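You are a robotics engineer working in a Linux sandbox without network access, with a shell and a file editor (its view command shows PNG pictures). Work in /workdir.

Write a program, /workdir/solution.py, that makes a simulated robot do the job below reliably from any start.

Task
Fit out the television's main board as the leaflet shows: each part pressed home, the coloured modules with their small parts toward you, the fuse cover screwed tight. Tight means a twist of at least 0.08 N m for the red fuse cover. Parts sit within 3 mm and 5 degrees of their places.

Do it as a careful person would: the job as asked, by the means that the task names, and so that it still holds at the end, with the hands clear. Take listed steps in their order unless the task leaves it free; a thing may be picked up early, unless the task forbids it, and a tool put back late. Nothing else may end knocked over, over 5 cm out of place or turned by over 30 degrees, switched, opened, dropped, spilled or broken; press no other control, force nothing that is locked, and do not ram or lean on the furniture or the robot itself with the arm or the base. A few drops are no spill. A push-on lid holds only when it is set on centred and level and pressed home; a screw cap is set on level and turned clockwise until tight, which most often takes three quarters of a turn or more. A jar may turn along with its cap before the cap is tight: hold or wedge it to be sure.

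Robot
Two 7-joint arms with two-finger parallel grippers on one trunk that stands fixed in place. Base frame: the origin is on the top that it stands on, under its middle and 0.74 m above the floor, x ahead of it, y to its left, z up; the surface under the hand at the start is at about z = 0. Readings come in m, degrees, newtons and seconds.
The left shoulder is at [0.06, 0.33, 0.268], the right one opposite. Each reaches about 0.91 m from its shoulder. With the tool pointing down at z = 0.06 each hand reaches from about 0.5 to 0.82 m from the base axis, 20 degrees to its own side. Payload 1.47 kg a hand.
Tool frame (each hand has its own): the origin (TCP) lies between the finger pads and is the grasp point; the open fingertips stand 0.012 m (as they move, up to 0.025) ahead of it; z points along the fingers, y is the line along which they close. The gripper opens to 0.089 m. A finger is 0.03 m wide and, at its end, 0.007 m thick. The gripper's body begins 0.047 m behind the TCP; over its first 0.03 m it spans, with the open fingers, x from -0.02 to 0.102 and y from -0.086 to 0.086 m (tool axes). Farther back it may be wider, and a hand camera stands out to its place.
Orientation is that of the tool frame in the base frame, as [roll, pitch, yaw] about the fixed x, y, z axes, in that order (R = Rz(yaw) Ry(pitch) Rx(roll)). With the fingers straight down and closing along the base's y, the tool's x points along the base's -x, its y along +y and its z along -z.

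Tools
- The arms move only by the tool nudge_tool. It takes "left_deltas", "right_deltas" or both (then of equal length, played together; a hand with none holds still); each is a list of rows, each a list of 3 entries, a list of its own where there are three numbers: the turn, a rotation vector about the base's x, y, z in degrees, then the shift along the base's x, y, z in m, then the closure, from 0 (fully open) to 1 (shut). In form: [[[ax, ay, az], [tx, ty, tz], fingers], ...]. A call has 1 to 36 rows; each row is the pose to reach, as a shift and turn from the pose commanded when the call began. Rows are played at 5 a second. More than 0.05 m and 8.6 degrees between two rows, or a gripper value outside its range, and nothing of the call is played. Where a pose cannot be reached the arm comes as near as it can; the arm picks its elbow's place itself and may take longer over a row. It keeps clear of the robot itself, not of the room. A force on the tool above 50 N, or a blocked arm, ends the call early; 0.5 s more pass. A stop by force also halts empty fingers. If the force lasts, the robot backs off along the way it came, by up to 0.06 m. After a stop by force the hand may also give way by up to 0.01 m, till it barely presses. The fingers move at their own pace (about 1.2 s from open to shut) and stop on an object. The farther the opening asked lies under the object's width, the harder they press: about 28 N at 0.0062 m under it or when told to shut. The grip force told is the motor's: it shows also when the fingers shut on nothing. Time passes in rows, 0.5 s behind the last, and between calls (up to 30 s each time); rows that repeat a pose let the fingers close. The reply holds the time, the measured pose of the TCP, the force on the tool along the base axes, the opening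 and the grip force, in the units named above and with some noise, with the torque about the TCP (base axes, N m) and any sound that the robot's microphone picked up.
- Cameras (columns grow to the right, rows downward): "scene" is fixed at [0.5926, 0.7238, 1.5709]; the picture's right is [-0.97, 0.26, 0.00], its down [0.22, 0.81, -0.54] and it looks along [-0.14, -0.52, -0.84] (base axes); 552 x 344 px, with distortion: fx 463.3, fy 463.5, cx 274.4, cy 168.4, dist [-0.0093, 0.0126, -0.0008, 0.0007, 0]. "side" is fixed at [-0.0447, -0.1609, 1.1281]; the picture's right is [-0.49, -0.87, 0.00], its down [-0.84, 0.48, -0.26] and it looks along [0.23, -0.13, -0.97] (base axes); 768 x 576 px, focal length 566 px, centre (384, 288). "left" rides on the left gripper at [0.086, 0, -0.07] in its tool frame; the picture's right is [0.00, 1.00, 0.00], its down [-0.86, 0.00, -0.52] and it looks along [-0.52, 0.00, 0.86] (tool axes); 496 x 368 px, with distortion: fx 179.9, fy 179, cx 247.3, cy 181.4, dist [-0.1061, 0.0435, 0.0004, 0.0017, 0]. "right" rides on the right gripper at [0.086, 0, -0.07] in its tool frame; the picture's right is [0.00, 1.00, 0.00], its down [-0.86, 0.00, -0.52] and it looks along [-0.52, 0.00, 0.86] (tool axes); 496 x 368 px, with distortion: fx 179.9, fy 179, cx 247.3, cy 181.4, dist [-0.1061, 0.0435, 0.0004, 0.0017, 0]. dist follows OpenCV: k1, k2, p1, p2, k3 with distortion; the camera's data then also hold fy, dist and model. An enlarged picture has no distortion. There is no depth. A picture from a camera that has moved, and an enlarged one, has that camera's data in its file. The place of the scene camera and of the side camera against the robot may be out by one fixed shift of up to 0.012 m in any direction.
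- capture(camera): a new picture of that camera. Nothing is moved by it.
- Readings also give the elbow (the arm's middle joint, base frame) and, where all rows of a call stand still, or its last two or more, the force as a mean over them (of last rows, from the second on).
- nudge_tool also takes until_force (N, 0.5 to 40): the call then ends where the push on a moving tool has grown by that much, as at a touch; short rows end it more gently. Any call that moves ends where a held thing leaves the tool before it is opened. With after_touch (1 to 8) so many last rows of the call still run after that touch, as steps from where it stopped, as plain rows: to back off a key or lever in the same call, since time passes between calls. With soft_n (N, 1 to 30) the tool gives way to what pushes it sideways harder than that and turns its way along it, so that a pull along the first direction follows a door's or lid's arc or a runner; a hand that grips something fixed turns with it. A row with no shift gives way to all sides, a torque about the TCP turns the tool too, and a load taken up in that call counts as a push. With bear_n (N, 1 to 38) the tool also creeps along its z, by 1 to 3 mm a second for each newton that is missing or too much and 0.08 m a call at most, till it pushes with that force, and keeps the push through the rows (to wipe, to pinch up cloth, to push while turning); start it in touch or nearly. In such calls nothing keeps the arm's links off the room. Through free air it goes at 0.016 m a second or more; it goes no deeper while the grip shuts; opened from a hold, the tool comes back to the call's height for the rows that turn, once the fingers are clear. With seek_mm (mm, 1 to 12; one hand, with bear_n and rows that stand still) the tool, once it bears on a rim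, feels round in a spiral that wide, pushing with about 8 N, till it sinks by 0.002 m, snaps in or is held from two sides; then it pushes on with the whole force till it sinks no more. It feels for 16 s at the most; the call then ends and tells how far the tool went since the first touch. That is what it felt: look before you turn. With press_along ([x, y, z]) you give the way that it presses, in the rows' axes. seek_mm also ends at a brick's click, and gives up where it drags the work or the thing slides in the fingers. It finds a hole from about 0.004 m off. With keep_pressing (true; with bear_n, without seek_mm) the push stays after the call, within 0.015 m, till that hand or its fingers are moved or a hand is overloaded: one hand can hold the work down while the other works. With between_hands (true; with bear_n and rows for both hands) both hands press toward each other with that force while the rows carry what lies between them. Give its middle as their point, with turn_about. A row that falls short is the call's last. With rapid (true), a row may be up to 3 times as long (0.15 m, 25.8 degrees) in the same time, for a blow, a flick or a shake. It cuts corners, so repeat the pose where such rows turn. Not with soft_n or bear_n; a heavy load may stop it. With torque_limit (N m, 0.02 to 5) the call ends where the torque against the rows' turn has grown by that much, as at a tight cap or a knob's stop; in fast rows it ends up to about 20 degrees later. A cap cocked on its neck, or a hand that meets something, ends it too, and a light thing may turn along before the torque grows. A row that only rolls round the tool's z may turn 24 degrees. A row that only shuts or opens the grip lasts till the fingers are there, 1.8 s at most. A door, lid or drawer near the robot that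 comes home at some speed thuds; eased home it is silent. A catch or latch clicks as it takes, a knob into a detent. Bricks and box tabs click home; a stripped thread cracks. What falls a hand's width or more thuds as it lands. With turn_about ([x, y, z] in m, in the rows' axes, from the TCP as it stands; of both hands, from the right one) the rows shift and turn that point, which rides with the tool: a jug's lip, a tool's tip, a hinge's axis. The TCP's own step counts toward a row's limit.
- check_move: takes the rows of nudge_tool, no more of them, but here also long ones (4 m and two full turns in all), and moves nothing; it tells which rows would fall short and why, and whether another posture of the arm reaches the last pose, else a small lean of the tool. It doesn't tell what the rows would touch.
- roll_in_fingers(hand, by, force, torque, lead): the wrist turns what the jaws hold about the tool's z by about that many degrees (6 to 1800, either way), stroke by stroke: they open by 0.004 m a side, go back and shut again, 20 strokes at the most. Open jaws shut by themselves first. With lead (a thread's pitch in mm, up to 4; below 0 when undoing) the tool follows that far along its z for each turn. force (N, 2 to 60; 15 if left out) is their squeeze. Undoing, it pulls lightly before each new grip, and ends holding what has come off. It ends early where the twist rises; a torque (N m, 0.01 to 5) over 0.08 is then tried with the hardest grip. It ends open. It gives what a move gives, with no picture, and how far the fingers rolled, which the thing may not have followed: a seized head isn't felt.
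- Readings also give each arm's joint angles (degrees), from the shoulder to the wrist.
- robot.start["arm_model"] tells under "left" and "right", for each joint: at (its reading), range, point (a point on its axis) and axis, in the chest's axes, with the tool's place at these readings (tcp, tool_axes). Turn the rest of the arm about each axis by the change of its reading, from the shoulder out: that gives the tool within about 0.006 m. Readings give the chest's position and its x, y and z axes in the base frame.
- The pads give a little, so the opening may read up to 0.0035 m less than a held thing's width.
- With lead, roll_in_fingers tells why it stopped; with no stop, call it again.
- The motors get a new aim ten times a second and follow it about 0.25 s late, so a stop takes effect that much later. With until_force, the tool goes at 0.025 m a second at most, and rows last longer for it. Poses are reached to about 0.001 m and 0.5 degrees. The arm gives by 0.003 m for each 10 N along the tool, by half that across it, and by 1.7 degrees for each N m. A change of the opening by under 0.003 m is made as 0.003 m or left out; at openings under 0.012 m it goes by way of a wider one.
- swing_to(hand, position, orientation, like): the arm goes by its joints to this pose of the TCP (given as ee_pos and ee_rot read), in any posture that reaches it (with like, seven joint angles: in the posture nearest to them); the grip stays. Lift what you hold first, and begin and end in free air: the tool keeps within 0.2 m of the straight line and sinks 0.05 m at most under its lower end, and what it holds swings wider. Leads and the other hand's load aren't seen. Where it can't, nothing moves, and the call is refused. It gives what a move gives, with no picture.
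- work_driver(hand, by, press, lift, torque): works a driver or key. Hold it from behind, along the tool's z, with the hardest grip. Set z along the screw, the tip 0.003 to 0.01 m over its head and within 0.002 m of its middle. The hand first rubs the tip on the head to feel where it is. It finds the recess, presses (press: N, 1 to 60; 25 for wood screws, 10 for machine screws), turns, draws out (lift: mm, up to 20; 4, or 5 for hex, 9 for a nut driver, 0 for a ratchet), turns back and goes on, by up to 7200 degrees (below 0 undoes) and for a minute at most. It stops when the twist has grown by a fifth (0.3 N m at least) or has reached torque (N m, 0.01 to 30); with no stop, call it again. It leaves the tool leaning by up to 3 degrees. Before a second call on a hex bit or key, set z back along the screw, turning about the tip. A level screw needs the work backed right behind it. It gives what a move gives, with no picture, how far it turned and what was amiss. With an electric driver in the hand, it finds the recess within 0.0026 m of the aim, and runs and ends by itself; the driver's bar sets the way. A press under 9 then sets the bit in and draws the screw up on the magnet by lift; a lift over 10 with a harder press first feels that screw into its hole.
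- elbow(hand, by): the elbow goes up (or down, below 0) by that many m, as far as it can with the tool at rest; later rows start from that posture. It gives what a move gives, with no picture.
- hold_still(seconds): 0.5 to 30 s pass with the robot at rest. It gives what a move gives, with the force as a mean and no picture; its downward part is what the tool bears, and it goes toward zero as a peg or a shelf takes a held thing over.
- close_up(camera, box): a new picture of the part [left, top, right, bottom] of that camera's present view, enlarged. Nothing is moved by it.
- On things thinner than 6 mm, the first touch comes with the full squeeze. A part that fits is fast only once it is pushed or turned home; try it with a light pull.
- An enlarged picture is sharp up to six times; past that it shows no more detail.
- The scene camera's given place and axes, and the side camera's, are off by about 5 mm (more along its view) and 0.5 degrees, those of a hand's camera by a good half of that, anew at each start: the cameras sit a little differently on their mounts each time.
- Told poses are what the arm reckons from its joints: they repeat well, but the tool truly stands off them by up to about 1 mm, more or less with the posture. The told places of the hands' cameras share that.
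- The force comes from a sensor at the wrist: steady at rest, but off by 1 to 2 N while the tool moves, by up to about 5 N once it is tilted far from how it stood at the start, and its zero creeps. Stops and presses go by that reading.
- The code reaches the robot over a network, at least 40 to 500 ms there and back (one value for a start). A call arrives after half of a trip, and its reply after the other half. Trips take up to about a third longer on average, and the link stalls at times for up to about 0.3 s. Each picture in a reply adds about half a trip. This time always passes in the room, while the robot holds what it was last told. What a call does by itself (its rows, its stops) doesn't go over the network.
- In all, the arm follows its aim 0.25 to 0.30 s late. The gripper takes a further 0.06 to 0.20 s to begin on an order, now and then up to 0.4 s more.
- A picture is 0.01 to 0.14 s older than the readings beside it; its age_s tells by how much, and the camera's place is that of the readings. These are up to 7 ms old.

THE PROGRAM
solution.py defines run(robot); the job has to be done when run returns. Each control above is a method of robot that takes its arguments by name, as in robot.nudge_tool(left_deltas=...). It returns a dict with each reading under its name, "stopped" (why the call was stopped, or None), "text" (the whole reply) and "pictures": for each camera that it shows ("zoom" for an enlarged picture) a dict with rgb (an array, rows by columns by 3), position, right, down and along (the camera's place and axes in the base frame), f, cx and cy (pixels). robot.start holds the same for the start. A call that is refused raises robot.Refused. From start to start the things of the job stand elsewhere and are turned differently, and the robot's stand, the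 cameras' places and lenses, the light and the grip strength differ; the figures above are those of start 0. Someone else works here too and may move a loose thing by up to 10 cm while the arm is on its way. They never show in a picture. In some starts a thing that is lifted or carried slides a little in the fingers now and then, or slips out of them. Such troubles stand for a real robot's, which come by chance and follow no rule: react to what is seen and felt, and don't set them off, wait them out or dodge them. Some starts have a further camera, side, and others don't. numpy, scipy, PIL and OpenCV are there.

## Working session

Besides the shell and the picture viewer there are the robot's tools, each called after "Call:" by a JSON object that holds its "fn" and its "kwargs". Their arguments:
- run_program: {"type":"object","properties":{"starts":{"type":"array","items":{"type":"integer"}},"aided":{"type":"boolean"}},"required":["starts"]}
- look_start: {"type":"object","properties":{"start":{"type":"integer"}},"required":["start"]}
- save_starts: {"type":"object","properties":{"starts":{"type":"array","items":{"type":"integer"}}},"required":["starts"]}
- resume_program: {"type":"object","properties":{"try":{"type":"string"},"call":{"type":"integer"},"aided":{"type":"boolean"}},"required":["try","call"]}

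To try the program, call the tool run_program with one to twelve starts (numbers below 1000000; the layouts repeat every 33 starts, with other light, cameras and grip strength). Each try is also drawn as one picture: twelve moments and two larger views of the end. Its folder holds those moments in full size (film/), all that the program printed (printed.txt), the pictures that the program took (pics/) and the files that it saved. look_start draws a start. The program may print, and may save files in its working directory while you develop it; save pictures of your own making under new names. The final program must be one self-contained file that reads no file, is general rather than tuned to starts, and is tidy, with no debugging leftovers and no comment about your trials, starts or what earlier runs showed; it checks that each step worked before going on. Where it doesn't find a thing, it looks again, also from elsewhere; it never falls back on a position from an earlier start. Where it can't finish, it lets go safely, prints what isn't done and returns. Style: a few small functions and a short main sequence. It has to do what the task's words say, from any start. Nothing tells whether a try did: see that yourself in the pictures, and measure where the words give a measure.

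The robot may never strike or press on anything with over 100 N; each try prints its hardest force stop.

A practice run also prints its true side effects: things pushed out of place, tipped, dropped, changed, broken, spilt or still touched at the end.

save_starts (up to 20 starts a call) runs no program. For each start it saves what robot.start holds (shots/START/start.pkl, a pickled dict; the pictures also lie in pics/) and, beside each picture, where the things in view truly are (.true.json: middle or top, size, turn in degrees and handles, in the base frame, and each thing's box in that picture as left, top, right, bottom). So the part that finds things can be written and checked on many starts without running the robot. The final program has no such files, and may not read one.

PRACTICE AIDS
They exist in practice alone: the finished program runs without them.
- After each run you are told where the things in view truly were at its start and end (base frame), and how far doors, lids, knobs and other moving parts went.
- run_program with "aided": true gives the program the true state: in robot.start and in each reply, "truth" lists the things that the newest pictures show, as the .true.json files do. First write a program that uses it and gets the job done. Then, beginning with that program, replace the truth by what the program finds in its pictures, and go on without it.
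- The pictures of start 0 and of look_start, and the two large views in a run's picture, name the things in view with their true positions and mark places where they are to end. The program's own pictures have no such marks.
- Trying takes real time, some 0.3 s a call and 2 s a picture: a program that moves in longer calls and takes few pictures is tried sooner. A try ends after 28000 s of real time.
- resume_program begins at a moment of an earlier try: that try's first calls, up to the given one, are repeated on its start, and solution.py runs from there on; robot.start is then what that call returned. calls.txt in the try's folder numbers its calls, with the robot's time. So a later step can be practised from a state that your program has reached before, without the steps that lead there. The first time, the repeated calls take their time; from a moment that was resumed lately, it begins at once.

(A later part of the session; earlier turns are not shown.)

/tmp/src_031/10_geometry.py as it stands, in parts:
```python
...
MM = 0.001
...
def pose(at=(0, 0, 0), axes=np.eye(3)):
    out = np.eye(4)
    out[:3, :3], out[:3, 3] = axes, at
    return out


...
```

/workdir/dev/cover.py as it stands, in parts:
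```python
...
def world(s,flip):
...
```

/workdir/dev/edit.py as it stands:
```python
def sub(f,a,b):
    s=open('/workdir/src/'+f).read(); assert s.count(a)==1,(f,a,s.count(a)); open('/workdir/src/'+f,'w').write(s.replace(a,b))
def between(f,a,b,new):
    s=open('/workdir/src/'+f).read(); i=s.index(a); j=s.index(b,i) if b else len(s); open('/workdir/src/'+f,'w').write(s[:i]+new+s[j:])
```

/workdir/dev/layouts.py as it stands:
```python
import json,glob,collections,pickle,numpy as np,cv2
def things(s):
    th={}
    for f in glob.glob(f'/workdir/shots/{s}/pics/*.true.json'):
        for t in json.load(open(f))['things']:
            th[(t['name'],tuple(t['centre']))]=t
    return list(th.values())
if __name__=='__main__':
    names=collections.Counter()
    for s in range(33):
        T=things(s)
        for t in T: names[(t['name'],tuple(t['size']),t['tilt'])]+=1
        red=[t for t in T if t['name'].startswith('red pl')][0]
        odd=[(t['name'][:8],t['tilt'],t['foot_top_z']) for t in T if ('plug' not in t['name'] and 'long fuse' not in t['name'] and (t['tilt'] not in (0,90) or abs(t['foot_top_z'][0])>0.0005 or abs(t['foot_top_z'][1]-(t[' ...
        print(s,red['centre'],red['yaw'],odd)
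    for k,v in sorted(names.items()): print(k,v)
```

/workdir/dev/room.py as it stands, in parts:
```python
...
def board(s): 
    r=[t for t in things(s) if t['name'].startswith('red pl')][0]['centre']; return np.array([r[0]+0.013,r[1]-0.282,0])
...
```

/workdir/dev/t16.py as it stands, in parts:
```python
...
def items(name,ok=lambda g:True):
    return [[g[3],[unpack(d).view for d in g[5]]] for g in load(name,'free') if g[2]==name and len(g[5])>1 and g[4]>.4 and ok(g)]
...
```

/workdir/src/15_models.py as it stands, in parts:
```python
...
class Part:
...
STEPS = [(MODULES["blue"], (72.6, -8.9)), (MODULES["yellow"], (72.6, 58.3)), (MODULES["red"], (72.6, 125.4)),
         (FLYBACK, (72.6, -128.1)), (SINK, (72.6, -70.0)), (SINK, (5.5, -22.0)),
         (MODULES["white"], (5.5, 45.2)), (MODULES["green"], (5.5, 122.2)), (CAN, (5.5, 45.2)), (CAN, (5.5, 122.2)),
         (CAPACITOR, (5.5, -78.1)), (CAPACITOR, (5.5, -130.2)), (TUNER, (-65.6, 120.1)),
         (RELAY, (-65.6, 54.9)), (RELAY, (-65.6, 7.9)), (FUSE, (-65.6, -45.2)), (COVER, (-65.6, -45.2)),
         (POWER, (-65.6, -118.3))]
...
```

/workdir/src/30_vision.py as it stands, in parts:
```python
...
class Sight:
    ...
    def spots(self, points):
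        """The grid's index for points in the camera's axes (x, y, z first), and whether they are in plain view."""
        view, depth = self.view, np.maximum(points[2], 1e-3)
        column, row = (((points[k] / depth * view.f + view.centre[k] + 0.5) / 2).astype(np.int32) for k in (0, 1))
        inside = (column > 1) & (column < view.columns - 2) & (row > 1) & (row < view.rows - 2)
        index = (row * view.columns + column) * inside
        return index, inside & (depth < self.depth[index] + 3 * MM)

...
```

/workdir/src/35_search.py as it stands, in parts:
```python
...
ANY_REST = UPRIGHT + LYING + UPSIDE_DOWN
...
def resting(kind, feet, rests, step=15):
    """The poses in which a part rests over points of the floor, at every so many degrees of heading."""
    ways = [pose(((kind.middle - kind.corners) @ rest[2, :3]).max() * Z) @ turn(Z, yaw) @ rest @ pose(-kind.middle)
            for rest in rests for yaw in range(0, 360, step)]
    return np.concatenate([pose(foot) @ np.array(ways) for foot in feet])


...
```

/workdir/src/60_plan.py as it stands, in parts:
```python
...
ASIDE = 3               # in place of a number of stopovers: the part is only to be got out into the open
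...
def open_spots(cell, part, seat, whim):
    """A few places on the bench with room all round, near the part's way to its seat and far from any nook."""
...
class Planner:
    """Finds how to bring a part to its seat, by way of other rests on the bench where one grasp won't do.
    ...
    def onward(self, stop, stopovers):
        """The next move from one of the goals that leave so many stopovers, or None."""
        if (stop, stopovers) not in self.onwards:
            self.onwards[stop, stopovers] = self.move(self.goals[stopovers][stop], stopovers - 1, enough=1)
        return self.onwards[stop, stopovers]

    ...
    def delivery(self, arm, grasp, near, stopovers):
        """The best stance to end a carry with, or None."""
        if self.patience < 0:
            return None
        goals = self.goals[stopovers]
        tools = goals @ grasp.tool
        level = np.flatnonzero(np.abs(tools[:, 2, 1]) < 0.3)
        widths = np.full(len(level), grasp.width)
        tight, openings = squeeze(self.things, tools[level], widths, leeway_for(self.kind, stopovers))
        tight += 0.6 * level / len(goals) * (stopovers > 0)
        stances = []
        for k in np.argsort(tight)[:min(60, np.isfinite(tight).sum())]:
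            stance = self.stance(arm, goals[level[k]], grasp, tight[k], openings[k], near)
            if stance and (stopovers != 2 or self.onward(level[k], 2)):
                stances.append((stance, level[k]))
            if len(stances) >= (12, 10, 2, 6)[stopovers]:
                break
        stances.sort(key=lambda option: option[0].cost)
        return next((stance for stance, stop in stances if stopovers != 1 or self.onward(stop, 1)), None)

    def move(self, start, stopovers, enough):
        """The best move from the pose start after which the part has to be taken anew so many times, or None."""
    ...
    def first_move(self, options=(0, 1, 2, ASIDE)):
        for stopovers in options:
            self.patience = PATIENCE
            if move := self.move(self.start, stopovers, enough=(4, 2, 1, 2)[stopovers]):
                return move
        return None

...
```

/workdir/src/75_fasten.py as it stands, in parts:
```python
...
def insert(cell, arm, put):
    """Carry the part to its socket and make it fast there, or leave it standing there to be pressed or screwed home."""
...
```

```bash
cd /workdir && export OMP_NUM_THREADS=1 OPENBLAS_NUM_THREADS=1 && timeout 578 python3 dev/t84.py dev/cases/039_start504.pkl | cut -c1-230; cat dev/cases/log.txt
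```

```text
NEW  504 105  -> fuse [ 186.1 -325.4   22.6] z[  0   0 100] fus2:0.44 fus*2:0.31 fus1:0.78 fus1:0.75 fus2:0.75 shift 1.7 1.7
same 504 174  -> capacito [ 376.1 -162.1   12.8] z[29 96  1] cap2:0.49 cap*2:0.49 cap1:0.72 cap1:0.66 cap2:0.65 shift 0.9 0.9
same 504 152  -> flyback  [397.2  95.7  16.1] z[ 96 -30   2] pow2:0.17 fly2:0.39 pow*2:0.14 fly*2:0.39 fly1:0.75 fly1:0.64 fly2:0.60 shift 0.8 0.8
same 504 202  -> relay [ 224.6 -269.6   15.6] z[88 48  1] rel2:0.31 rel*2:0.30 rel1:0.54 rel1:0.57 rel2:0.52 shift 0.9 0.9
SAME 504 212  -> none at [463. -95.  17.] hea2:0.08 fus2:0.18 hea*2:0.08 fus*2:0.19 fus1:0.24 fus1:0.17 fus2:0.21 shift 2.6 2.6
same 504 227  -> heat sin [108.6  62.6   9.2] z[ 51 -86   1] hea2:0.49 hea*2:0.48 hea1:0.68 hea1:0.73 hea2:0.69 shift 0.7 0.7
SAME 504 255  -> none at [166. -80.  51.] fus2:0.29 fus*2:0.32 fus1:0.43 fus1:0.45 fus2:0.40 shift 0.9 0.9
same 504 246  -> heat sin [  54.3 -140.4    9.3] z[100   4   0] hea2:0.48 hea*2:0.48 hea1:0.70 hea1:0.71 hea2:0.70 shift 0.3 0.3
NEW  504 284  -> fuse [ 186.1 -325.    22.6] z[  0   0 100] fus2:0.41 fus*2:0.40 fus1:0.77 fus1:0.77 fus2:0.75 shift 1.8 1.8
same 504 300  -> fuse cov [384.9  -5.3  14.1] z[  1   2 100] fus2:0.42 fus*2:0.47 fus1:0.72 fus1:0.79 fus2:0.71 shift 0.7 0.7
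same 504 307  -> fuse cov [385.   -5.3  14.4] z[ -1   2 100] fus4:0.39 fus*4:0.38 fus1:0.73 fus1:0.79 fus1:0.67 fus1:0.57 fus4:0.58 shift 0.9 0.7 1.0 1.2
same 504 520  -> flyback  [397.4  95.5  16.3] z[ 96 -30   2] fly2:0.42 fly*2:0.42 fly1:0.71 fly1:0.63 fly2:0.57 shift 0.6 0.6
same 504 556  -> flyback  [ 609.4 -301.    16.3] z[-53 -85   2] fly2:0.38 fly*2:0.38 fly1:0.64 fly1:0.64 fly2:0.54 shift 0.8 0.8
MOVE 504 582 fuse [ 184.  -324.2   14.7] z[-11  42  90] -> fuse [ 186.1 -325.1   22.6] z[  0   0 100] fus2:0.47 fus*2:0.36 fus1:0.77 fus1:0.74 fus2:0.74 shift 1.9 1.9
same 504 596  -> flyback  [ 609.2 -300.8   16.5] z[-54 -84   2] fly2:0.35 fly*2:0.34 fly1:0.62 fly1:0.64 fly2:0.54 shift 0.9 0.9
same 504 605  -> flyback  [ 609.1 -300.9   16.5] z[-54 -84   2] fly2:0.35 fly*2:0.35 fly1:0.60 fly1:0.65 fly2:0.53 shift 1.0 1.0
same 504 642  -> flyback  [ 328.6 -440.2   31.7] z[  0   0 100] fly2:0.48 fly*2:0.48 fly1:0.79 fly1:0.77 fly2:0.71 shift 0.9 0.9
same 504 794  -> heat sin [ 349.5 -419.4   17.2] z[ -2  -1 100] hea2:0.47 hea*2:0.47 hea1:0.72 hea1:0.73 hea2:0.73 shift 1.0 1.0
same 504 764  -> heat sin [ 348.5 -421.    17.2] z[  0   0 100] hea2:0.47 hea*2:0.47 hea1:0.72 hea1:0.73 hea2:0.74 shift 1.1 1.1
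NEW  504 822  -> heat sin [ 349.4 -419.7   17.3] z[ -2  -1 100] hea2:0.48 hea*2:0.22 hea1:0.72 hea1:0.70 hea2:0.73 shift 0.9 0.9
same 504 836  -> heat sin [ 349.3 -419.8   17.4] z[  0   0 100] hea2:0.23 hea*2:0.25 hea1:0.63 hea1:0.55 hea2:0.72 shift 1.0 1.0
same 504 846  -> heat sin [  54.2 -141.1    9.4] z[100   4   1] hea2:0.49 hea*2:0.49 hea1:0.67 hea1:0.70 hea2:0.69 shift 0.9 0.9
same 504 1222  -> capacito [ 376.2 -161.7   13.3] z[28 96  1] cap2:0.38 cap*2:0.37 cap1:0.72 cap1:0.79 cap2:0.73 shift 1.1 1.1
same 504 1256  -> capacito [ 368.2 -201.7   12.8] z[-100   -2    1] cap2:0.42 cap*2:0.43 cap1:0.72 cap1:0.66 cap2:0.69 shift 0.9 0.9
same 504 1294  -> capacito [ 431.7 -419.9   22.8] z[  0   1 100] cap2:0.38 cap*2:0.41 cap1:0.71 cap1:0.66 cap2:0.66 shift 0.9 0.9
same 504 1340  -> capacito [ 502.9 -338.6   13.1] z[ 87 -49   1] cap2:0.46 cap*2:0.46 cap1:0.75 cap1:0.68 cap2:0.72 shift 0.7 0.7
same 504 1375  -> capacito [ 449.3 -401.2   22.5] z[  0   0 100] cap2:0.44 cap*2:0.45 cap1:0.74 cap1:0.54 cap2:0.63 shift 0.7 0.7
same 504 1509  -> relay [ 218.  -141.3   10.7] z[ 73 -68   2] rel2:0.44 rel*2:0.44 rel1:0.50 rel1:0.66 rel2:0.59 shift 1.3 1.3
same 504 1552  -> relay [ 351.8 -420.7   19.5] z[  0   0 100] rel2:0.45 rel*2:0.45 rel1:0.64 rel1:0.61 rel2:0.61 shift 0.4 0.4
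same 504 1599  -> relay [ 224.3 -269.1   16. ] z[87 50  2] rel2:0.38 rel*2:0.38 rel1:0.55 rel1:0.51 rel2:0.53 shift 0.4 0.4
same 504 1641  -> relay [ 371.2 -421.7   19.6] z[  0   0 100] rel2:0.45 rel*2:0.45 rel1:0.63 rel1:0.61 rel2:0.62 shift 0.7 0.7
NEW  504 1693  -> fuse [ 186.4 -324.9   22.5] z[  0   0 100] fus2:0.46 fus*2:0.42 fus1:0.77 fus1:0.75 fus2:0.75 shift 1.9 1.9
NEW  504 1706  -> fuse [ 186.1 -325.2   22.7] z[  0   0 100] fus2:0.45 fus*2:0.43 fus1:0.76 fus1:0.74 fus2:0.72 shift 1.7 1.7
SAME 504 1728  -> none at [328. -14.  48.] fus2:0.43 fus*2:0.35 fus1:0.36 fus1:0.38 fus2:0.32 shift 3.6 3.6
NEW  504 1742  -> fuse [ 186.1 -325.2   22.7] z[  0   0 100] fus2:0.39 fus*2:0.35 fus1:0.76 fus1:0.75 fus2:0.75 shift 1.7 1.7
SAME 504 1752  -> none at [ 50. -13.  19.] fus2:0.14 fus*2:0.13 fus1:0.11 fus1:0.20 fus2:0.18 shift 3.6 3.6
SAME 504 1768  -> none at [194.  15.  45.] fus2:0.27 fus*2:0.16 fus1:0.00 fus1:0.10 fus2:0.17 shift 2.6 2.6
SAME 504 1830  -> none at [304. -85.  32.] fus2:0.33 fus*2:0.56 fus1:0.00 fus1:0.32 fus2:0.49 shift 0.0 0.0
SAME 504 1792  -> none at [456. -90.  16.] fus2:0.16 fus*2:0.22 fus1:0.27 fus1:0.21 fus2:0.21 shift 2.9 2.9
SAME 504 1841  -> none at [258. -43.  31.] fus2:0.29 fus*2:0.20 fus1:0.43 fus1:0.51 fus2:0.25 shift 3.7 3.7
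SAME 504 1888  -> none at [267.  65.  31.] fus2:0.32 fus*2:0.39 fus1:0.48 fus1:0.34 fus2:0.46 shift 3.7 3.7
SAME 504 1896  -> none at [272.  69.  46.] fus2:0.10 fus*2:0.14 fus1:0.33 fus1:0.11 fus2:0.14 shift 4.2 4.2
SAME 504 1912  -> none at [514. -95.  15.] fus2:0.24 fus*2:0.22 fus1:0.33 fus1:0.19 fus2:0.26 shift 0.9 0.9
NEW  504 1960  -> fuse [ 186.2 -325.3   22.6] z[  0   0 100] fus2:0.48 fus*2:0.30 fus1:0.75 fus1:0.76 fus2:0.74 shift 1.7 1.7
SAME 504 1985  -> none at [264. -27.  47.] fus2:0.21 fus*2:0.28 fus1:0.14 fus1:0.41 fus2:0.28 shift 1.0 1.0
SAME 504 2006  -> none at [194.  15.  45.] fus2:0.00 fus*2:0.29 fus1:0.54 fus1:0.13 fus2:0.33 shift 1.1 1.1
SAME 504 2048  -> none at [286. 174.  44.] fus2:0.11 fus*2:0.25 fus1:0.45 fus1:0.15 fus2:0.57 shift 1.2 1.2
SAME 504 2060  -> none at [31. 40. 16.] fus1:0.08 fus*1:0.13 fus1:0.09 fus1:0.10 shift 0.0
NEW  504 2091  -> fuse [ 186.  -325.2   23. ] z[  0   0 100] fus2:0.47 fus*2:0.44 fus1:0.78 fus1:0.74 fus2:0.75 shift 1.7 1.7
SAME 504 2105  -> none at [476. -93.   2.] fus2:0.08 fus*2:0.09 fus1:0.20 fus1:0.23 fus2:0.14 shift 1.3 1.3
SAME 504 2115  -> none at [482. -96.  16.] fus2:0.16 fus*2:0.23 fus1:0.22 fus1:0.18 fus2:0.18 shift 0.7 0.7
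SAME 504 2134  -> none at [328.  -6.  47.] fus2:0.36 fus*2:0.36 fus1:0.41 fus1:0.19 fus2:0.29 shift 4.2 4.2
SAME 504 2188  -> none at [195.  55.  80.] fus2:0.00 fus*2:0.31 fus1:0.00 fus1:0.22 fus2:0.23 shift 2.6 2.6
SAME 504 2175  -> none at [305. 177.  45.] fus2:0.27 fus*2:0.30 fus1:0.38 fus1:0.26 fus2:0.34 shift 2.5 2.5
SAME 504 2210  -> none at [315. 147.  32.] fus2:0.00 fus*2:0.19 fus1:0.35 fus1:0.33 fus2:0.20 shift 2.7 2.7
SAME 504 2222  -> none at [453. -91.  16.] fus2:0.17 fus*2:0.19 fus1:0.27 fus1:0.15 fus2:0.20 shift 0.8 0.8
SAME 504 2232  -> none at [ 477. -108.    3.] fus2:0.18 fus*2:0.19 fus1:0.25 fus1:0.22 fus2:0.14 shift 3.6 3.6
SAME 504 2239  -> none at [266.  64.  32.] fus2:0.37 fus*2:0.30 fus1:0.30 fus1:0.34 fus2:0.32 shift 0.2 0.2
SAME 504 2250  -> none at [319. -92.  30.] fus2:0.16 fus*2:0.29 fus1:0.20 fus1:0.38 fus2:0.19 shift 3.7 3.7
SAME 504 2263  -> none at [194.  15.  45.] fus2:0.20 fus*2:0.24 fus1:0.00 fus1:0.08 fus2:0.14 shift 2.6 2.6
SAME 504 2275  -> none at [329.  12.  33.] fus2:0.50 fus*2:0.23 fus1:0.39 fus1:0.51 fus2:0.33 shift 3.2 3.2
SAME 504 2300  -> none at [ 478. -102.   14.] fus2:0.24 fus*2:0.21 fus1:0.30 fus1:0.19 fus2:0.20 shift 2.6 2.6
039_start504 101 549s
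039_start498 75 584s
039_start497 56 347s
031_start459 52 325s
```

```bash
cd /workdir && export OMP_NUM_THREADS=1 OPENBLAS_NUM_THREADS=1 && ps aux | grep t82 | head -5 | cut -c1-150; timeout 578 python3 dev/t84.py dev/cases/039_start498.pkl dev/cases/039_start497.pkl dev/cases/031_start459.pkl | cut -c1-230; cat dev/cases/log.txt
```

```text
agent    19189  0.0  0.0   4320  2684 ?        S    02:38   0:00 grep t82
same 498 132  -> fuse cov [ 174.2 -481.    14.9] z[  0   0 100] fus2:0.49 fus*2:0.50 fus1:0.59 fus1:0.60 fus2:0.57 shift 0.2 0.2
SAME 498 157  -> none at [ 510. -185.   17.] hea2:0.11 hea*2:0.06 hea1:0.18 hea1:0.21 hea2:0.12 shift 0.4 0.4
same 498 1336  -> relay [ 170.3 -580.2   11.8] z[33 94  2] rel2:0.47 rel*2:0.47 rel1:0.62 rel1:0.54 rel2:0.58 shift 0.4 0.4
same 498 2018  -> fuse cov [ 174.2 -480.8   15.1] z[  0   0 100] fus2:0.46 fus*2:0.48 fus1:0.61 fus1:0.62 fus2:0.60 shift 0.4 0.4
same 497 148  -> relay [ 131.4 -213.2    9. ] z[ 62 -79   0] rel2:0.44 rel*2:0.44 rel1:0.44 rel1:0.59 rel2:0.51 shift 0.5 0.5
same 497 159  -> relay [ 131.8 -213.3    9.8] z[ 63 -78   3] rel4:0.44 rel*4:0.44 rel1:0.44 rel1:0.61 rel1:0.56 rel1:0.44 rel4:0.53 shift 0.3 0.9 0.3 0.6
same 497 275  -> heat sin [483.  -48.7  10.1] z[26 97  1] hea2:0.45 hea*2:0.55 hea1:0.72 hea1:0.67 hea2:0.69 shift 0.4 0.4
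same 497 286  -> blue mod [407.  428.   31.7] z[  0   0 100] blu2:0.49 blu*2:0.48 blu1:0.71 blu1:0.76 blu2:0.69 shift 0.4 0.4
same 497 523  -> red modu [347.2 342.2  31.7] z[  1   0 100] red2:0.50 red*2:0.50 red1:0.71 red1:0.71 red2:0.63 shift 0.3 0.3
same 497 661  -> heat sin [482.7 -48.5  10.1] z[26 97  1] hea2:0.46 hea*2:0.48 hea1:0.71 hea1:0.67 hea2:0.70 shift 0.4 0.4
same 497 715  -> heat sin [170.1 100.7   9.7] z[-100    0    1] hea2:0.50 hea*2:0.48 hea1:0.68 hea1:0.70 hea2:0.68 shift 0.7 0.7
same 497 815  -> heat sin [ 495.1 -305.7   10.2] z[-74  67   1] hea2:0.48 hea*2:0.49 hea1:0.68 hea1:0.69 hea2:0.68 shift 0.3 0.3
same 497 989  -> shield c [499.9 510.4  27.2] z[  0   0 100] shi2:0.50 shi*2:0.50 shi1:0.94 shi1:0.84 shi2:0.82 shift 0.5 0.5
same 497 1191  -> capacito [ 542.9 -367.3   22.1] z[  0   0 100] cap2:0.51 cap*2:0.53 cap1:0.75 cap1:0.75 cap2:0.69 shift 0.4 0.4
same 497 1390  -> relay [ 131.9 -213.7    9.8] z[ 61 -79   2] rel2:0.46 rel*2:0.46 rel1:0.65 rel1:0.43 rel2:0.56 shift 0.3 0.3
same 497 1448  -> relay [ 169.5 -142.3    9.5] z[87 50  3] rel2:0.35 rel*2:0.35 rel1:0.68 rel1:0.63 rel2:0.62 shift 0.8 0.8
same 497 1480  -> relay [170.1  39.5  17.5] z[  2   3 100] rel2:0.45 rel*2:0.45 rel1:0.56 rel1:0.60 rel2:0.57 shift 0.5 0.5
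same 497 1650  -> fuse [ 287.4 -324.7   22.9] z[  0   0 100] fus2:0.48 fus*2:0.49 fus1:0.74 fus1:0.76 fus2:0.74 shift 0.4 0.4
same 497 1605  -> relay [168.1 201.3  17.7] z[ -1  -1 100] rel2:0.36 rel*2:0.36 rel1:0.64 rel1:0.69 rel2:0.61 shift 0.7 0.7
same 459 54  -> green mo [407.1 342.6  31.6] z[  0   0 100] gre2:0.41 gre*2:0.40 gre1:0.68 gre1:0.70 gre2:0.66 shift 0.5 0.5
same 459 110  -> fuse [ 286.8 -324.3   22.8] z[  0   1 100] fus2:0.42 fus*2:0.40 fus1:0.78 fus1:0.76 fus2:0.77 shift 0.6 0.6
same 459 160  -> capacito [ 608.2 -176.1   12.9] z[52 85  1] cap2:0.52 cap*2:0.52 cap1:0.73 cap1:0.74 cap2:0.63 shift 0.5 0.5
same 459 152  -> relay [ 571.7 -316.4    9.8] z[-93  36   0] rel2:0.46 rel*2:0.47 rel1:0.63 rel1:0.59 rel2:0.57 shift 0.3 0.3
same 459 241  -> capacito [ 455.7 -211.    12.6] z[-100   -4    0] cap2:0.47 cap*2:0.47 cap1:0.70 cap1:0.70 cap2:0.67 shift 0.5 0.5
same 459 296  -> blue mod [407.3 428.8  31.4] z[  0   0 100] blu2:0.46 blu*2:0.47 blu1:0.71 blu1:0.75 blu2:0.69 shift 0.5 0.5
same 459 516  -> heat sin [ 540.8 -224.2    9.9] z[94 33  2] hea2:0.47 hea*2:0.47 hea1:0.72 hea1:0.70 hea2:0.71 shift 0.4 0.4
same 459 945  -> capacito [ 608.1 -176.3   13.3] z[52 85  3] cap2:0.51 cap*2:0.51 cap1:0.74 cap1:0.70 cap2:0.68 shift 0.5 0.5
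same 459 1065  -> tuner [509.7  87.2   9.5] z[-27  96  -1] tun2:0.52 tun*2:0.51 tun1:0.78 tun1:0.68 tun2:0.69 shift 0.5 0.5
same 459 1192  -> relay [ 519.5 -107.5    9. ] z[96 30  1] rel2:0.48 rel*2:0.48 rel1:0.74 rel1:0.53 rel2:0.57 shift 0.3 0.3
same 459 1230  -> relay [169.7  61.6   9.8] z[ -1 100   2] rel2:0.49 rel*2:0.49 rel1:0.65 rel1:0.61 rel2:0.61 shift 0.3 0.3
same 459 1312  -> relay [ 571.9 -316.2   10.1] z[-94  34  -1] rel2:0.46 rel*2:0.46 rel1:0.63 rel1:0.59 rel2:0.55 shift 0.2 0.2
same 459 1356  -> relay [169.6  60.3  18.6] z[  0   2 100] rel2:0.49 rel*2:0.49 rel1:0.63 rel1:0.60 rel2:0.63 shift 0.3 0.3
same 459 1404  -> fuse [ 287.  -324.3   22.6] z[  0   0 100] fus2:0.40 fus*2:0.41 fus1:0.78 fus1:0.78 fus2:0.78 shift 0.5 0.5
same 459 1453  -> fuse cov [ 250.2 -424.4   13.4] z[  1   1 100] fus2:0.48 fus*2:0.47 fus1:0.63 fus1:0.70 fus2:0.65 shift 0.4 0.4
039_start504 101 549s
039_start498 75 584s
039_start497 56 347s
031_start459 52 325s
028_start445 59 565s
032_start465 66 714s
```

```bash
cd /workdir && pkill -f t82.py; awk '/STEP 13/,/STEP 15/' runs/039_start498/log.txt | cut -c1-190
```

```text
1167  1855 ==== STEP 13 relay
1177  1869 inspect(2s) relay [ 166 -399    9] ->  [ 166.4 -398.6    9. ] z[ 65 -76   1] y[-76 -65   0]  (rel:0.59)
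1177  1869 first_move right stopovers 1 cost 3.0 lean 44/45 w 22.0 open 36/36 tool [25.   0.  37.5] to [ 169.9 -579.1    0. ]
1191  1896 take   sup 0.70 0.71 refined [ 0.8 -0.5  0.6  0.1 -0.4 -0.7] opening 22.1
1197  1907 check_hold   sup 0.52 0.60 change [-1.5 -0.3  1.5  0.4  1.  -0.3] z[  0   2 100] 
1201  1916 touch_down   by [-0.7 -0.2 -4.7] force [-0.2 -0.2  0.5] over floor 7.8
1212  1930 inspect relay [ 170 -579   18] ->  [ 168.6 -580.7   17.9] z[ -1  -1 100] y[ 86 -52   0]  (rel:0.59)
1212  1930 first_move right stopovers 0 cost 1.9 lean 15/15 w 18.0 open 32/32 tool [ 0.   5.8 42.7] to [ 294.1 -284.1   28.5]
1220  1945 take   sup 0.73 0.73 refined [ 0.6 -0.5  0.4 -1.  -0.4  0. ] opening 18.2
1223  1951    . swing_to stopped (right hand): the held thing left the tool; the commanded pose is now the measured one ['heard: thud']
1223  1951 SETBACK the relay slipped out of the fingers
1223  1951 FORGET relay [ 169. -581.   18.] carry
1236  1970 inspect(2s) relay [ 431 -554    8] ->  [ 426.8 -555.2   11.2] z[ 99 -14   3] y[ -3  -1 100]  (rel:0.56)
1236  1970 survey(2s) missing [] fuse [ 288 -724   22]; fuse c [ 174 -481   15]; relay [ 212 -706    9]; power  [ 457 -627   18]; relay [ 427 -555   11]
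1246  1985 inspect(2s) relay [ 427 -555   11] ->  [ 426.8 -555.2   11.3] z[ 99 -14   3] y[ -3  -1 100]  (rel:0.53)
1246  1985 first_move(3s) right stopovers 3 cost 1.2 lean 15/15 w 38.0 open 52/52 tool [-5.2 20.5 18.8] to [ 159.1 -592.8   10.9]
1255  2004 take   sup 0.66 0.66 refined [ 0.6 -0.1  1.1 -0.5  1.2 -0.7] opening 36.3
1262  2015 check_hold   sup 0.43 0.49 change [ 0.1 -0.1  0.1  0.1  1.1  0.2] z[62 78  3] 
1266  2023 touch_down   by [ 0.4 -0.3 -3.4] force [ 0.1 -0.3  0.3] over floor 8.2
1278  2040 inspect(2s) relay [ 170 -580   13] ->  [ 169.8 -579.6   11.4] z[60 80  1] y[  0  -2 100]  (rel:0.52)
1278  2040 first_move(2s) right stopovers 3 cost 1.0 lean 0/0 w 24.0 open 38/38 tool [ 0.2 22.  17.8] to [ 167.7 -596.5   11. ]
1286  2056 take   sup 0.55 0.55 refined [ 0.3 -0.   0.2 -0.7 -0.8 -0.2] opening 18.5
1290  2063 check_hold   sup 0.10 0.25 change [ 1.6  1.5 -4.2 -0.4  5.3  0.2] z[13 99 -7] 
1294  2074 touch_down   by [  0.7  -0.1 -24. ] force [-0.2  0.1  0.3] over floor 10.7
1307  2093 inspect(2s) relay [ 171 -579   15] ->  [ 172.3 -576.7   11.7] z[33 94  1] y[  0  -1 100]  (rel:0.59)
1307  2093 first_move(2s) right stopovers 3 cost 1.1 lean 0/0 w 20.0 open 34/34 tool [ 0.  22.1 17.8] to [ 164.1 -595.6   10.9]
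1317  2114 take   sup 0.70 0.69 refined [-0.   0.6  0.2  0.8 -0.7 -0. ] opening 18.2
1321  2120 check_hold   sup 0.66 0.67 change [-0.  -0.6  0.2 -0.2  0.6  0.3] z[34 94  2] 
1325  2128 touch_down   by [ 0.5 -0.8 -3.4] force [ 0.2 -0.2  0.2] over floor 8.7
1336  2142 inspect(3s) relay [ 170 -579   13] ->  [ 170.1 -580.2   11.7] z[33 95  1] y[ -1  -1 100]  (rel:0.47 rel*:0.47)
1336  2142 first_move(3s) right stopovers 3 cost 2.0 lean 0/0 w 20.0 open 34/34 tool [ 0.1 17.2 11.8] to [ 164.2 -595.6   10.9]
1346  2165 take   sup 0.71 0.70 refined [ 0.1  0.2 -0.2  1.1 -0.6 -0.6] opening 18.2
1352  2174 check_hold   sup 0.55 0.56 change [-0.  -0.4  0.1 -0.3  0.8  0.6] z[33 94  2] 
1356  2182 touch_down   by [ 0.3 -0.6 -2.5] force [ 0.2 -0.1  0.5] over floor 9.0
1370  2204 inspect(2s) relay [ 169 -580   13] ->  [ 168.6 -579.7   12.9] z[34 94  0] y[  0   0 100]  (rel:0.59)
1370  2204 first_move(3s) right stopovers 3 cost 1.0 lean 0/0 w 20.0 open 34/34 tool [ 0.  17.1 17.5] to [ 164.  -615.6   11. ]
1379  2223 take   sup 0.60 0.59 refined [ 0.3  0.1 -0.  -1.   0.1 -0.8] opening 18.2
1383  2228 check_hold   sup 0.46 0.48 change [ 0.   0.1  0.7 -0.1  0.  -0.2] z[34 94 -1] 
1387  2237 touch_down   by [ 0.  -0.2 -3.8] force [0.  0.1 0.4] over floor 8.2
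1400  2256 inspect(2s) relay [ 170 -599   12] ->  [ 169.8 -598.6   11.5] z[34 94  1] y[  0  -1 100]  (rel:0.57)
1400  2256 first_move(2s) right stopovers 3 cost 0.8 lean 0/0 w 20.0 open 34/34 tool [ 0.  17.1 17.7] to [ 163.9 -615.5   10.9]
1410  2277 take   sup 0.70 0.70 refined [ 0.1  0.5  0.5  0.9 -0.8 -0.4] opening 18.2
1414  2283 check_hold   sup 0.68 0.68 change [-0.1 -0.2  0.3 -0.1  0.3  0.1] z[34 94  2] 
1418  2292 touch_down   by [ 0.  -0.4 -3.7] force [-0.3 -0.1  0.5] over floor 8.2
1429  2306 inspect(2s) relay [ 170 -600   12] ->  [ 170.  -600.1   11.9] z[34 94  2] y[  0  -2 100]  (rel:0.57)
1429  2306 first_move(2s) right stopovers 3 cost 1.9 lean 0/0 w 20.0 open 34/34 tool [ 0.  17.1 17.8] to [ 173.  -596.3   10.9]
1437  2324 take   sup 0.57 0.57 refined [-0.1  0.2  0.3 -0.4  0.2 -0.6] opening 18.2
1443  2333 check_hold   sup 0.48 0.50 change [-0.2 -0.2 -0.8 -0.2  1.5  0.4] z[-17  99  -1] 
1447  2341 touch_down   by [-0.4 -0.3 -2.8] force [-0.1  0.3  0.3] over floor 9.1
1458  2360 inspect(2s) relay [ 169 -579   13] ->  [ 169.  -579.    11.7] z[-18  98   2] y[  1  -2 100]  (rel:0.56)
1458  2360 first_move(3s) right stopovers 3 cost 0.9 lean 15/15 w 24.0 open 38/38 tool [-0.9 21.4 12.3] to [ 173.1 -596.3   10.9]
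1466  2377 take   sup 0.54 0.54 refined [ 0.6 -0.6  1.5 -1.5 -0.1  0.6] opening 18.2
1470  2383 check_hold   sup 0.21 0.33 change [ 3.5 -1.  -4.   0.2  1.1 -0.2] z[-19  98  -1] 
1474  2394 touch_down   by [  0.4  -0.4 -22.6] force [ 0.1 -0.1  0.3] over floor 11.5
1477  2399 SETBACK the relay won't stay where it is put
1481  2404 survey missing [] fuse [ 288 -724   22]; fuse c [ 174 -481   15]; relay [ 212 -706    9]; power  [ 457 -627   18]; relay [ 170 -579   16]
1489  2419 inspect(2s) relay [ 170 -579   16] ->  [ 167.  -573.7   12.3] z[-35  94   0] y[  0   0 100]  (rel:0.63)
1489  2419 first_move(3s) right stopovers 3 cost 1.1 lean 15/15 w 24.0 open 38/38 tool [-1.  21.3 11.9] to [ 176.  -635.5   11. ]
1499  2441 take   sup 0.65 0.64 refined [-0.1 -0.4  0.1  1.1  0.7 -0.3] opening 18.2
1503  2447 check_hold   sup 0.21 0.24 change [-0.3 -0.5 -0.1  0.2 -0.  -0.3] z[-35  94   1] 
1507  2459 touch_down   by [  0.1  -0.6 -25.3] force [-0.1  0.1  0.3] over floor 9.0
1518  2474 inspect(2s) relay [ 170 -619   13] ->  [ 170.2 -618.    11.6] z[-50  86  -1] y[ -1   1 100]  (rel:0.61)
1518  2474 first_move(2s) right stopovers 3 cost 0.8 lean 0/0 w 24.0 open 38/38 tool [ 0.  17.  17.3] to [ 178.7 -614.2   11.2]
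1526  2491 take   sup 0.59 0.59 refined [-0.1  0.1  0.4  0.1 -0.4 -0.9] opening 18.2
1530  2496 check_hold   sup 0.25 0.27 change [ 0.2  0.9 -0.  -0.1 -0.2  0.1] z[-50  87   0] 
1534  2508 touch_down   by [ -0.1  -0.7 -25.7] force [0.1 0.2 0.3] over floor 8.3
1545  2524 inspect(2s) relay [ 170 -600   12] ->  [ 170.7 -598.8   11.9] z[-34  94   0] y[  0   0 100]  (rel:0.56)
1545  2524 first_move(2s) right stopovers 3 cost 1.9 lean 0/0 w 24.0 open 38/38 tool [-0.  17.  17.5] to [ 175.8 -595.6   11. ]
1553  2540 take   sup 0.61 0.60 refined [-0.1  0.2  0.  -0.7 -0.6 -0.9] opening 18.2
1559  2549 check_hold   sup 0.20 0.27 change [ 0.2  0.9 -0.3 -0.   0.7  0.3] z[-34  94  -1] 
1563  2562 touch_down   by [  0.5  -0.6 -26.3] force [0.4 0.  0. ] over floor 8.7
1574  2580 inspect(2s) relay [ 170 -580   13] ->  [ 171.  -579.6   11.6] z[-19  98   2] y[  1  -2 100]  (rel:0.53)
1574  2580 first_move(3s) right stopovers 3 cost 0.9 lean 15/15 w 24.0 open 38/38 tool [-0.8 21.4 12.2] to [ 173.2 -596.3   10.9]
1582  2598 take   sup 0.57 0.57 refined [-0.2 -0.1  1.1 -1.5  0.2  0.2] opening 18.2
1586  2603 check_hold   sup 0.25 0.30 change [-0.  -0.1  0.1  0.1  0.2 -0.2] z[-19  98   2] 
1590  2616 touch_down   by [ -0.2  -0.4 -26.4] force [-0.3  0.2  0.1] over floor 8.1
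1603  2636 inspect(2s) relay [ 170 -580   12] ->  [ 169.5 -580.3   12.3] z[-33  94   0] y[  0   0 100]  (rel:0.64)
1603  2636 first_move(3s) right stopovers 3 cost 0.9 lean 15/15 w 28.0 open 42/42 tool [ 1.9 21.1 12.2] to [ 195.7 -595.6   11. ]
1611  2653 take   sup 0.72 0.72 refined [ 0.2  0.2 -0.1 -0.6  0.3  0. ] opening 18.2
1615  2658 check_hold   sup 0.15 0.16 change [ 0.2  0.1  0.4 -0.1 -0.6  0. ] z[-33  94   1] 
1619  2671 touch_down   by [  0.   -0.6 -25.7] force [0.2 0.  0.1] over floor 8.2
1632  2691 inspect(2s) relay [ 190 -579   12] ->  [ 189.4 -579.9   11.5] z[ -1 100   3] y[  2  -3 100]  (rel:0.54)
1632  2691 first_move(3s) right stopovers 3 cost 1.0 lean 0/0 w 24.0 open 38/38 tool [ 0.3 17.  18. ] to [ 170.1 -616.6   11. ]
1640  2709 take   sup 0.54 0.54 refined [-0.3  0.7  0.2 -1.4  0.6 -0.1] opening 18.2
1644  2715 check_hold   sup 0.18 0.27 change [ 0.2 -0.2  0.3  0.1 -0.5 -0. ] z[ -1 100   3] 
1648  2727 touch_down   by [  0.1  -0.7 -26.1] force [ 0.  -0.2  0.5] over floor 7.2
1660  2744 inspect(2s) relay [ 170 -599   12] ->  [ 169.7 -599.2   11.9] z[-17  99  -1] y[  0   1 100]  (rel:0.64)
1660  2744 first_move(2s) right stopovers 3 cost 1.9 lean 0/0 w 24.0 open 38/38 tool [ 0.  17.  17.4] to [ 181.  -592.6   11.1]
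1668  2761 take   sup 0.63 0.63 refined [-0.1  0.4 -0.1 -0.5 -0.5 -0.8] opening 18.2
1674  2770 check_hold   sup 0.22 0.29 change [ 0.1  0.6 -0.3 -0.1 -0.6  0.1] z[-64  77   0] 
1678  2782 touch_down   by [  0.1  -0.6 -26.4] force [ 0.  -0.2  0.3] over floor 8.7
1689  2798 inspect(2s) relay [ 170 -579   13] ->  [ 170.  -578.2   12.4] z[-50  86   1] y[  0  -1 100]  (rel:0.54)
1689  2798 first_move(3s) right stopovers 3 cost 1.1 lean 0/0 w 28.0 open 42/42 tool [-2.2 16.9 12. ] to [ 178.7 -614.2   11. ]
1698  2817 take   sup 0.55 0.54 refined [ 0.1  0.   0.1 -1.8 -0.3 -0.1] opening 18.2
1702  2823 check_hold   sup 0.14 0.17 change [-0.   0.2  0.1  0.1 -0.4 -0. ] z[-50  86   2] 
1706  2835 touch_down   by [  0.3  -0.5 -25.9] force [-0.1  0.2  0.3] over floor 8.2
1709  2840 SETBACK the relay won't stay where it is put
1712  2843 survey missing [] fuse [ 288 -724   22]; fuse c [ 174 -481   15]; relay [ 212 -706    9]; power  [ 457 -627   18]; relay [ 170 -600   12]
1721  2855 inspect(2s) relay [ 170 -600   12] ->  [ 169.8 -599.2   11.8] z[-77  63  -1] y[  0   1 100]  (rel:0.59)
1721  2855 first_move(2s) right stopovers 3 cost 0.7 lean 0/0 w 20.0 open 34/34 tool [ 0.1 17.1 17.4] to [ 183.5 -610.2   11.1]
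1729  2872 take   sup 0.61 0.59 refined [-0.2  0.   0.  -0.5 -0.7 -0.1] opening 18.2
1733  2878 check_hold   sup 0.43 0.54 change [ 0.2 -0.3 -0.2 -0.   0.3 -0. ] z[-78  63  -1] 
1737  2886 touch_down   by [-0.1 -0.7 -3.9] force [-0.2 -0.3  0.3] over floor 7.8
1748  2902 inspect(2s) relay [ 170 -599   12] ->  [ 169.5 -599.3   11.9] z[-77  64   0] y[  0   0 100]  (rel:0.59)
1748  2902 first_move(3s) right stopovers 3 cost 0.8 lean 0/0 w 24.0 open 38/38 tool [-1.  17.  11.6] to [ 183.4 -610.2   11. ]
1756  2920 take   sup 0.54 0.52 refined [-0.1  0.3  0.2 -1.9 -0.3  0.6] opening 18.2
1760  2925 check_hold   sup 0.23 0.30 change [-0.1 -0.4 -0.4  0.2 -0.3 -0. ] z[-77  63   0] 
1764  2938 touch_down   by [  0.2  -0.9 -26.5] force [ 0.2 -0.1  0.3] over floor 8.0
1775  2954 inspect(2s) relay [ 170 -600   12] ->  [ 169.7 -599.4   11.9] z[-87  50   0] y[  0   1 100]  (rel:0.63)
1775  2954 first_move(2s) right stopovers 3 cost 1.9 lean 0/0 w 20.0 open 34/34 tool [ 0.1 17.1 17.5] to [ 187.4 -579.1   11.1]
1783  2970 take   sup 0.58 0.58 refined [ 0.   0.2  0.  -0.4 -1.  -0. ] opening 18.2
1789  2979 check_hold   sup 0.55 0.56 change [ 0.1 -0.2  0.1  0.  -1.   0.4] z[-100    1    1] 
1793  2988 touch_down   by [ 0.6 -1.1 -3.9] force [-0.2  0.1  0.3] over floor 8.1
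1805  3005 inspect(2s) relay [ 170 -580   12] ->  [ 169.6 -579.9   12.1] z[-100   -2    1] y[  1   0 100]  (rel:0.58)
1805  3005 first_move right stopovers 1 cost 3.1 lean 29/60 w 18.0 open 32/32 tool [ 0.  25.7 35.8] to [ 169.9 -579.1    0. ]
1815  3025 take   sup 0.61 0.62 refined [-0.3 -0.   0.3  0.1  0.3 -0.1] opening 18.2
1821  3037 check_hold   sup 0.66 0.68 change [ 0.3 -0.6  0.2  0.1 -0.7  0. ] z[  1   1 100] 
1825  3045 touch_down   by [-0.3 -0.7 -3.1] force [0.  0.  0.6] over floor 8.5
1840  3068 inspect(2s) relay [ 170 -579   19] ->  [ 169.6 -578.8   18.1] z[  0   0 100] y[87 49  0]  (rel:0.64)
1840  3068 first_move right stopovers 0 cost 2.3 lean 0/0 w 18.0 open 32/32 tool [-0.  -0.  41.1] to [ 294.1 -284.1   28.5]
1849  3085 take   sup 0.71 0.71 refined [ 0.4 -0.3  0.5 -0.5  0.   0.4] opening 18.2
1860  3100 check_hold   sup 0.55 0.71 change [-0.9 -0.2  3.  -0.1  0.1  0. ] z[  0   0 100] 
1862  3103 line_up   sup 0.51 socket [ 0.  -0.6 -0.7]
1865  3107 touch_down   by [-0.5 -0.4 -3.4] force [ 0.3 -1.3 -0.2] over floor 11.6
1874  3118 press   SNAP 8.1:3 7.3:5 6.6:10 6.3:13 5.3:15 4.7:18 4.4:22 0.9:19 0.9:-1 xy [0.  0.1] left [ 3.2 -2.  -0.6]
1877  3122 insert(2s) RESULT relay True
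1877  3122 ==== STEP 14 relay
1886  3133 inspect(2s) relay [ 212 -706    9] ->  [ 211.9 -706.3    9.1] z[ -5 100   1] y[-100   -5    0]  (rel:0.59)
1886  3133 first_move right stopovers 1 cost 3.9 lean 29/60 w 22.0 open 36/36 tool [-24.1   0.   34.9] to [ 169.9 -619.1    0. ]
1896  3152 take   sup 0.66 0.67 refined [ 0.   0.4  1.5  1.3 -0.3  0.1] opening 22.1
1906  3165 check_hold   sup 0.65 0.66 change [ 0.1 -0.5  0.6  0.  -1.5 -0. ] z[  3   1 100] 
1910  3174 touch_down   by [-0.3  0.1 -3.2] force [ 0.3 -0.1  0.9] over floor 8.9
1924  3192 inspect(2s) relay [ 170 -619   19] ->  [ 170.1 -618.2   18.2] z[ -1  -1 100] y[-50  87   1]  (rel:0.64)
1924  3192 first_move right stopovers 0 cost 2.2 lean 1/0 w 22.0 open 36/36 tool [-0.   0.  48.1] to [ 294.1 -331.1   28.4]
1933  3208 take   sup 0.72 0.72 refined [-0.6 -0.4  0.6 -0.4 -0.2 -0.2] opening 22.1
1943  3222 check_hold   sup 0.54 0.59 change [-1.  -0.5  0.1 -0.4 -1.8 -0. ] z[  3   0 100] 
1945  3225 line_up   sup 0.65 socket [ 0.7 -0.1  0.8]
1948  3229 touch_down   by [-0.4 -0.3 -3.6] force [-0.6  0.1 -0.6] over floor 11.2
1955  3238 press   SNAP 8.1:3 6.9:6 6.4:10 5.6:12 4.9:16 2.4:14 2.4:0 xy [ 0.1 -0.4] left [0.8 0.7 0. ]
1958  3242 insert RESULT relay True
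1958  3242 ==== STEP 15 fuse
```

```bash
cd /workdir && export OMP_NUM_THREADS=1 OPENBLAS_NUM_THREADS=1 && cat > dev/t85.py <<'EOF'
# chains of planned moves for a part in any rest, anywhere in the open: how many moves till it is home?
from cover import *
import collections
def chain(a):
    s,step,rest,seed=a; rng=np.random.default_rng(seed); cell=world(s,0)
    for kind,at in STEPS[:step+1]:
        seat=cell.board@pose(np.r_[at,kind.seat]*MM); part=next((p for p in cell.parts if p.kind is kind and not p.home),None)
        if part is None: part=Part(kind,seat); cell.parts.append(part)
        part.pose,part.home=seat,True
    part.home=False; spots=list(open_spots(cell,part,seat,1)); 
    part.pose=resting(kind,[spots[rng.integers(8)]],[ANY_REST[rest]],1)[rng.integers(360)]
    out=''; t=time.time(); worst=0
    for _ in range(6):
        t=time.process_time(); m=Planner(cell,part,seat,0).first_move(); worst=max(worst,time.process_time()-t)
        out+=str(m.stopovers) if m else 'X'
        if not m or not m.stopovers: break
        part.pose=m.put.pose
    return kind.name,rest,out,worst
if __name__=='__main__':
    from multiprocessing import Pool
    rng=np.random.default_rng(1)
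    jobs=[(int(rng.integers(33)),step,rest,int(rng.integers(1e6))) for step,rest,n in eval(sys.argv[1]) for _ in range(n)]
    R=collections.defaultdict(list)
    for n,r,o,w in Pool(2).imap(chain,jobs): R[n,r].append((o,w))
    for k,v in R.items(): print(k,' '.join(o for o,_ in v),'worst %.0fs'%max(w for _,w in v),flush=True)
EOF
timeout 570 python3 dev/t85.py '[(13,3,16),(13,4,6),(4,3,8),(4,4,4),(12,3,6),(12,4,6),(17,3,6),(17,4,6),(8,3,6),(8,4,4),(1,3,6),(3,4,4),(10,4,4),(16,4,4),(16,1,4)]'
```

```text
('relay', 3) 10 10 310 10 10 310 10 10 10 333333 10 310 310 10 333333 333333 worst 5s
('relay', 4) 210 210 210 210 210 210 worst 3s
('heat sink', 3) 10 10 10 10 210 210 10 10 worst 2s
('heat sink', 4) 210 210 210 210 worst 2s
('tuner', 3) 10 10 10 10 10 10 worst 2s
('tuner', 4) 210 210 210 210 210 210 worst 2s
('power transformer', 3) 3210 333333 10 210 10 10 worst 4s
('power transformer', 4) 210 210 210 210 210 210 worst 2s
('shield can', 3) 0 210 10 10 10 10 worst 2s
('shield can', 4) 210 210 210 210 worst 2s
('yellow module', 3) 0 0 10 0 10 10 worst 2s
('flyback transformer', 4) 210 210 210 210 worst 3s
('capacitor', 4) 210 210 210 210 worst 23s
('fuse cover', 4) 333333 3210 210 210 worst 14s
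('fuse cover', 1) 10 210 210 10 worst 8s
```

```bash
cd /workdir && export OMP_NUM_THREADS=1 OPENBLAS_NUM_THREADS=1 && python3 - <<'EOF'
import sys; sys.path.insert(0,'dev')
from edit import *
sub('60_plan.py','''            self.onwards[stop, stopovers] = self.move(self.goals[stopovers][stop], stopovers - 1, enough=1)
''','''            self.onwards[stop, stopovers] = self.move(self.goals[stopovers][stop], min(1, stopovers - 1), enough=1)
''')
sub('60_plan.py','''            if len(stances) >= (12, 10, 2, 6)[stopovers]:
                break
        stances.sort(key=lambda option: option[0].cost)
        return next((stance for stance, stop in stances if stopovers != 1 or self.onward(stop, 1)), None)
''','''            if len(stances) >= (12, 10, 2, 24)[stopovers]:
                break
        stances.sort(key=lambda option: option[0].cost)
        leading_on = (stance for stance, stop in stances if not stopovers or self.onward(stop, stopovers))
        return next(leading_on, stances[0][0] if stances and stopovers == ASIDE else None)
''')
sub('60_plan.py','enough=(4, 2, 1, 2)[stopovers]','enough=(4, 2, 1, 1)[stopovers]')
EOF
timeout 575 python3 dev/t85.py '[(13,3,16),(13,4,6),(4,3,8),(4,4,4),(12,3,6),(12,4,6),(17,3,6),(17,4,6),(8,3,6),(8,4,4),(1,3,6),(3,4,4),(10,4,4),(16,4,4),(16,1,4)]'
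```

```text
('relay', 3) 10 10 310 10 10 310 10 10 10 310 10 310 10 10 10 10 worst 5s
('relay', 4) 210 210 333333 333333 210 210 worst 7s
('heat sink', 3) 10 10 10 10 10 210 10 210 worst 2s
('heat sink', 4) 210 210 210 210 worst 2s
('tuner', 3) 10 10 10 10 10 10 worst 2s
('tuner', 4) 210 210 210 210 210 210 worst 2s
('power transformer', 3) 10 10 10 10 10 10 worst 2s
('power transformer', 4) 210 210 210 210 3210 210 worst 4s
('shield can', 3) 10 10 10 10 0 10 worst 2s
('shield can', 4) 210 210 210 210 worst 2s
('yellow module', 3) 0 0 0 10 0 10 worst 2s
('flyback transformer', 4) 210 210 210 210 worst 2s
('capacitor', 4) 210 210 210 210 worst 24s
('fuse cover', 4) 333333 333333 3210 333333 worst 11s
('fuse cover', 1) 10 210 210 10 worst 8s
```

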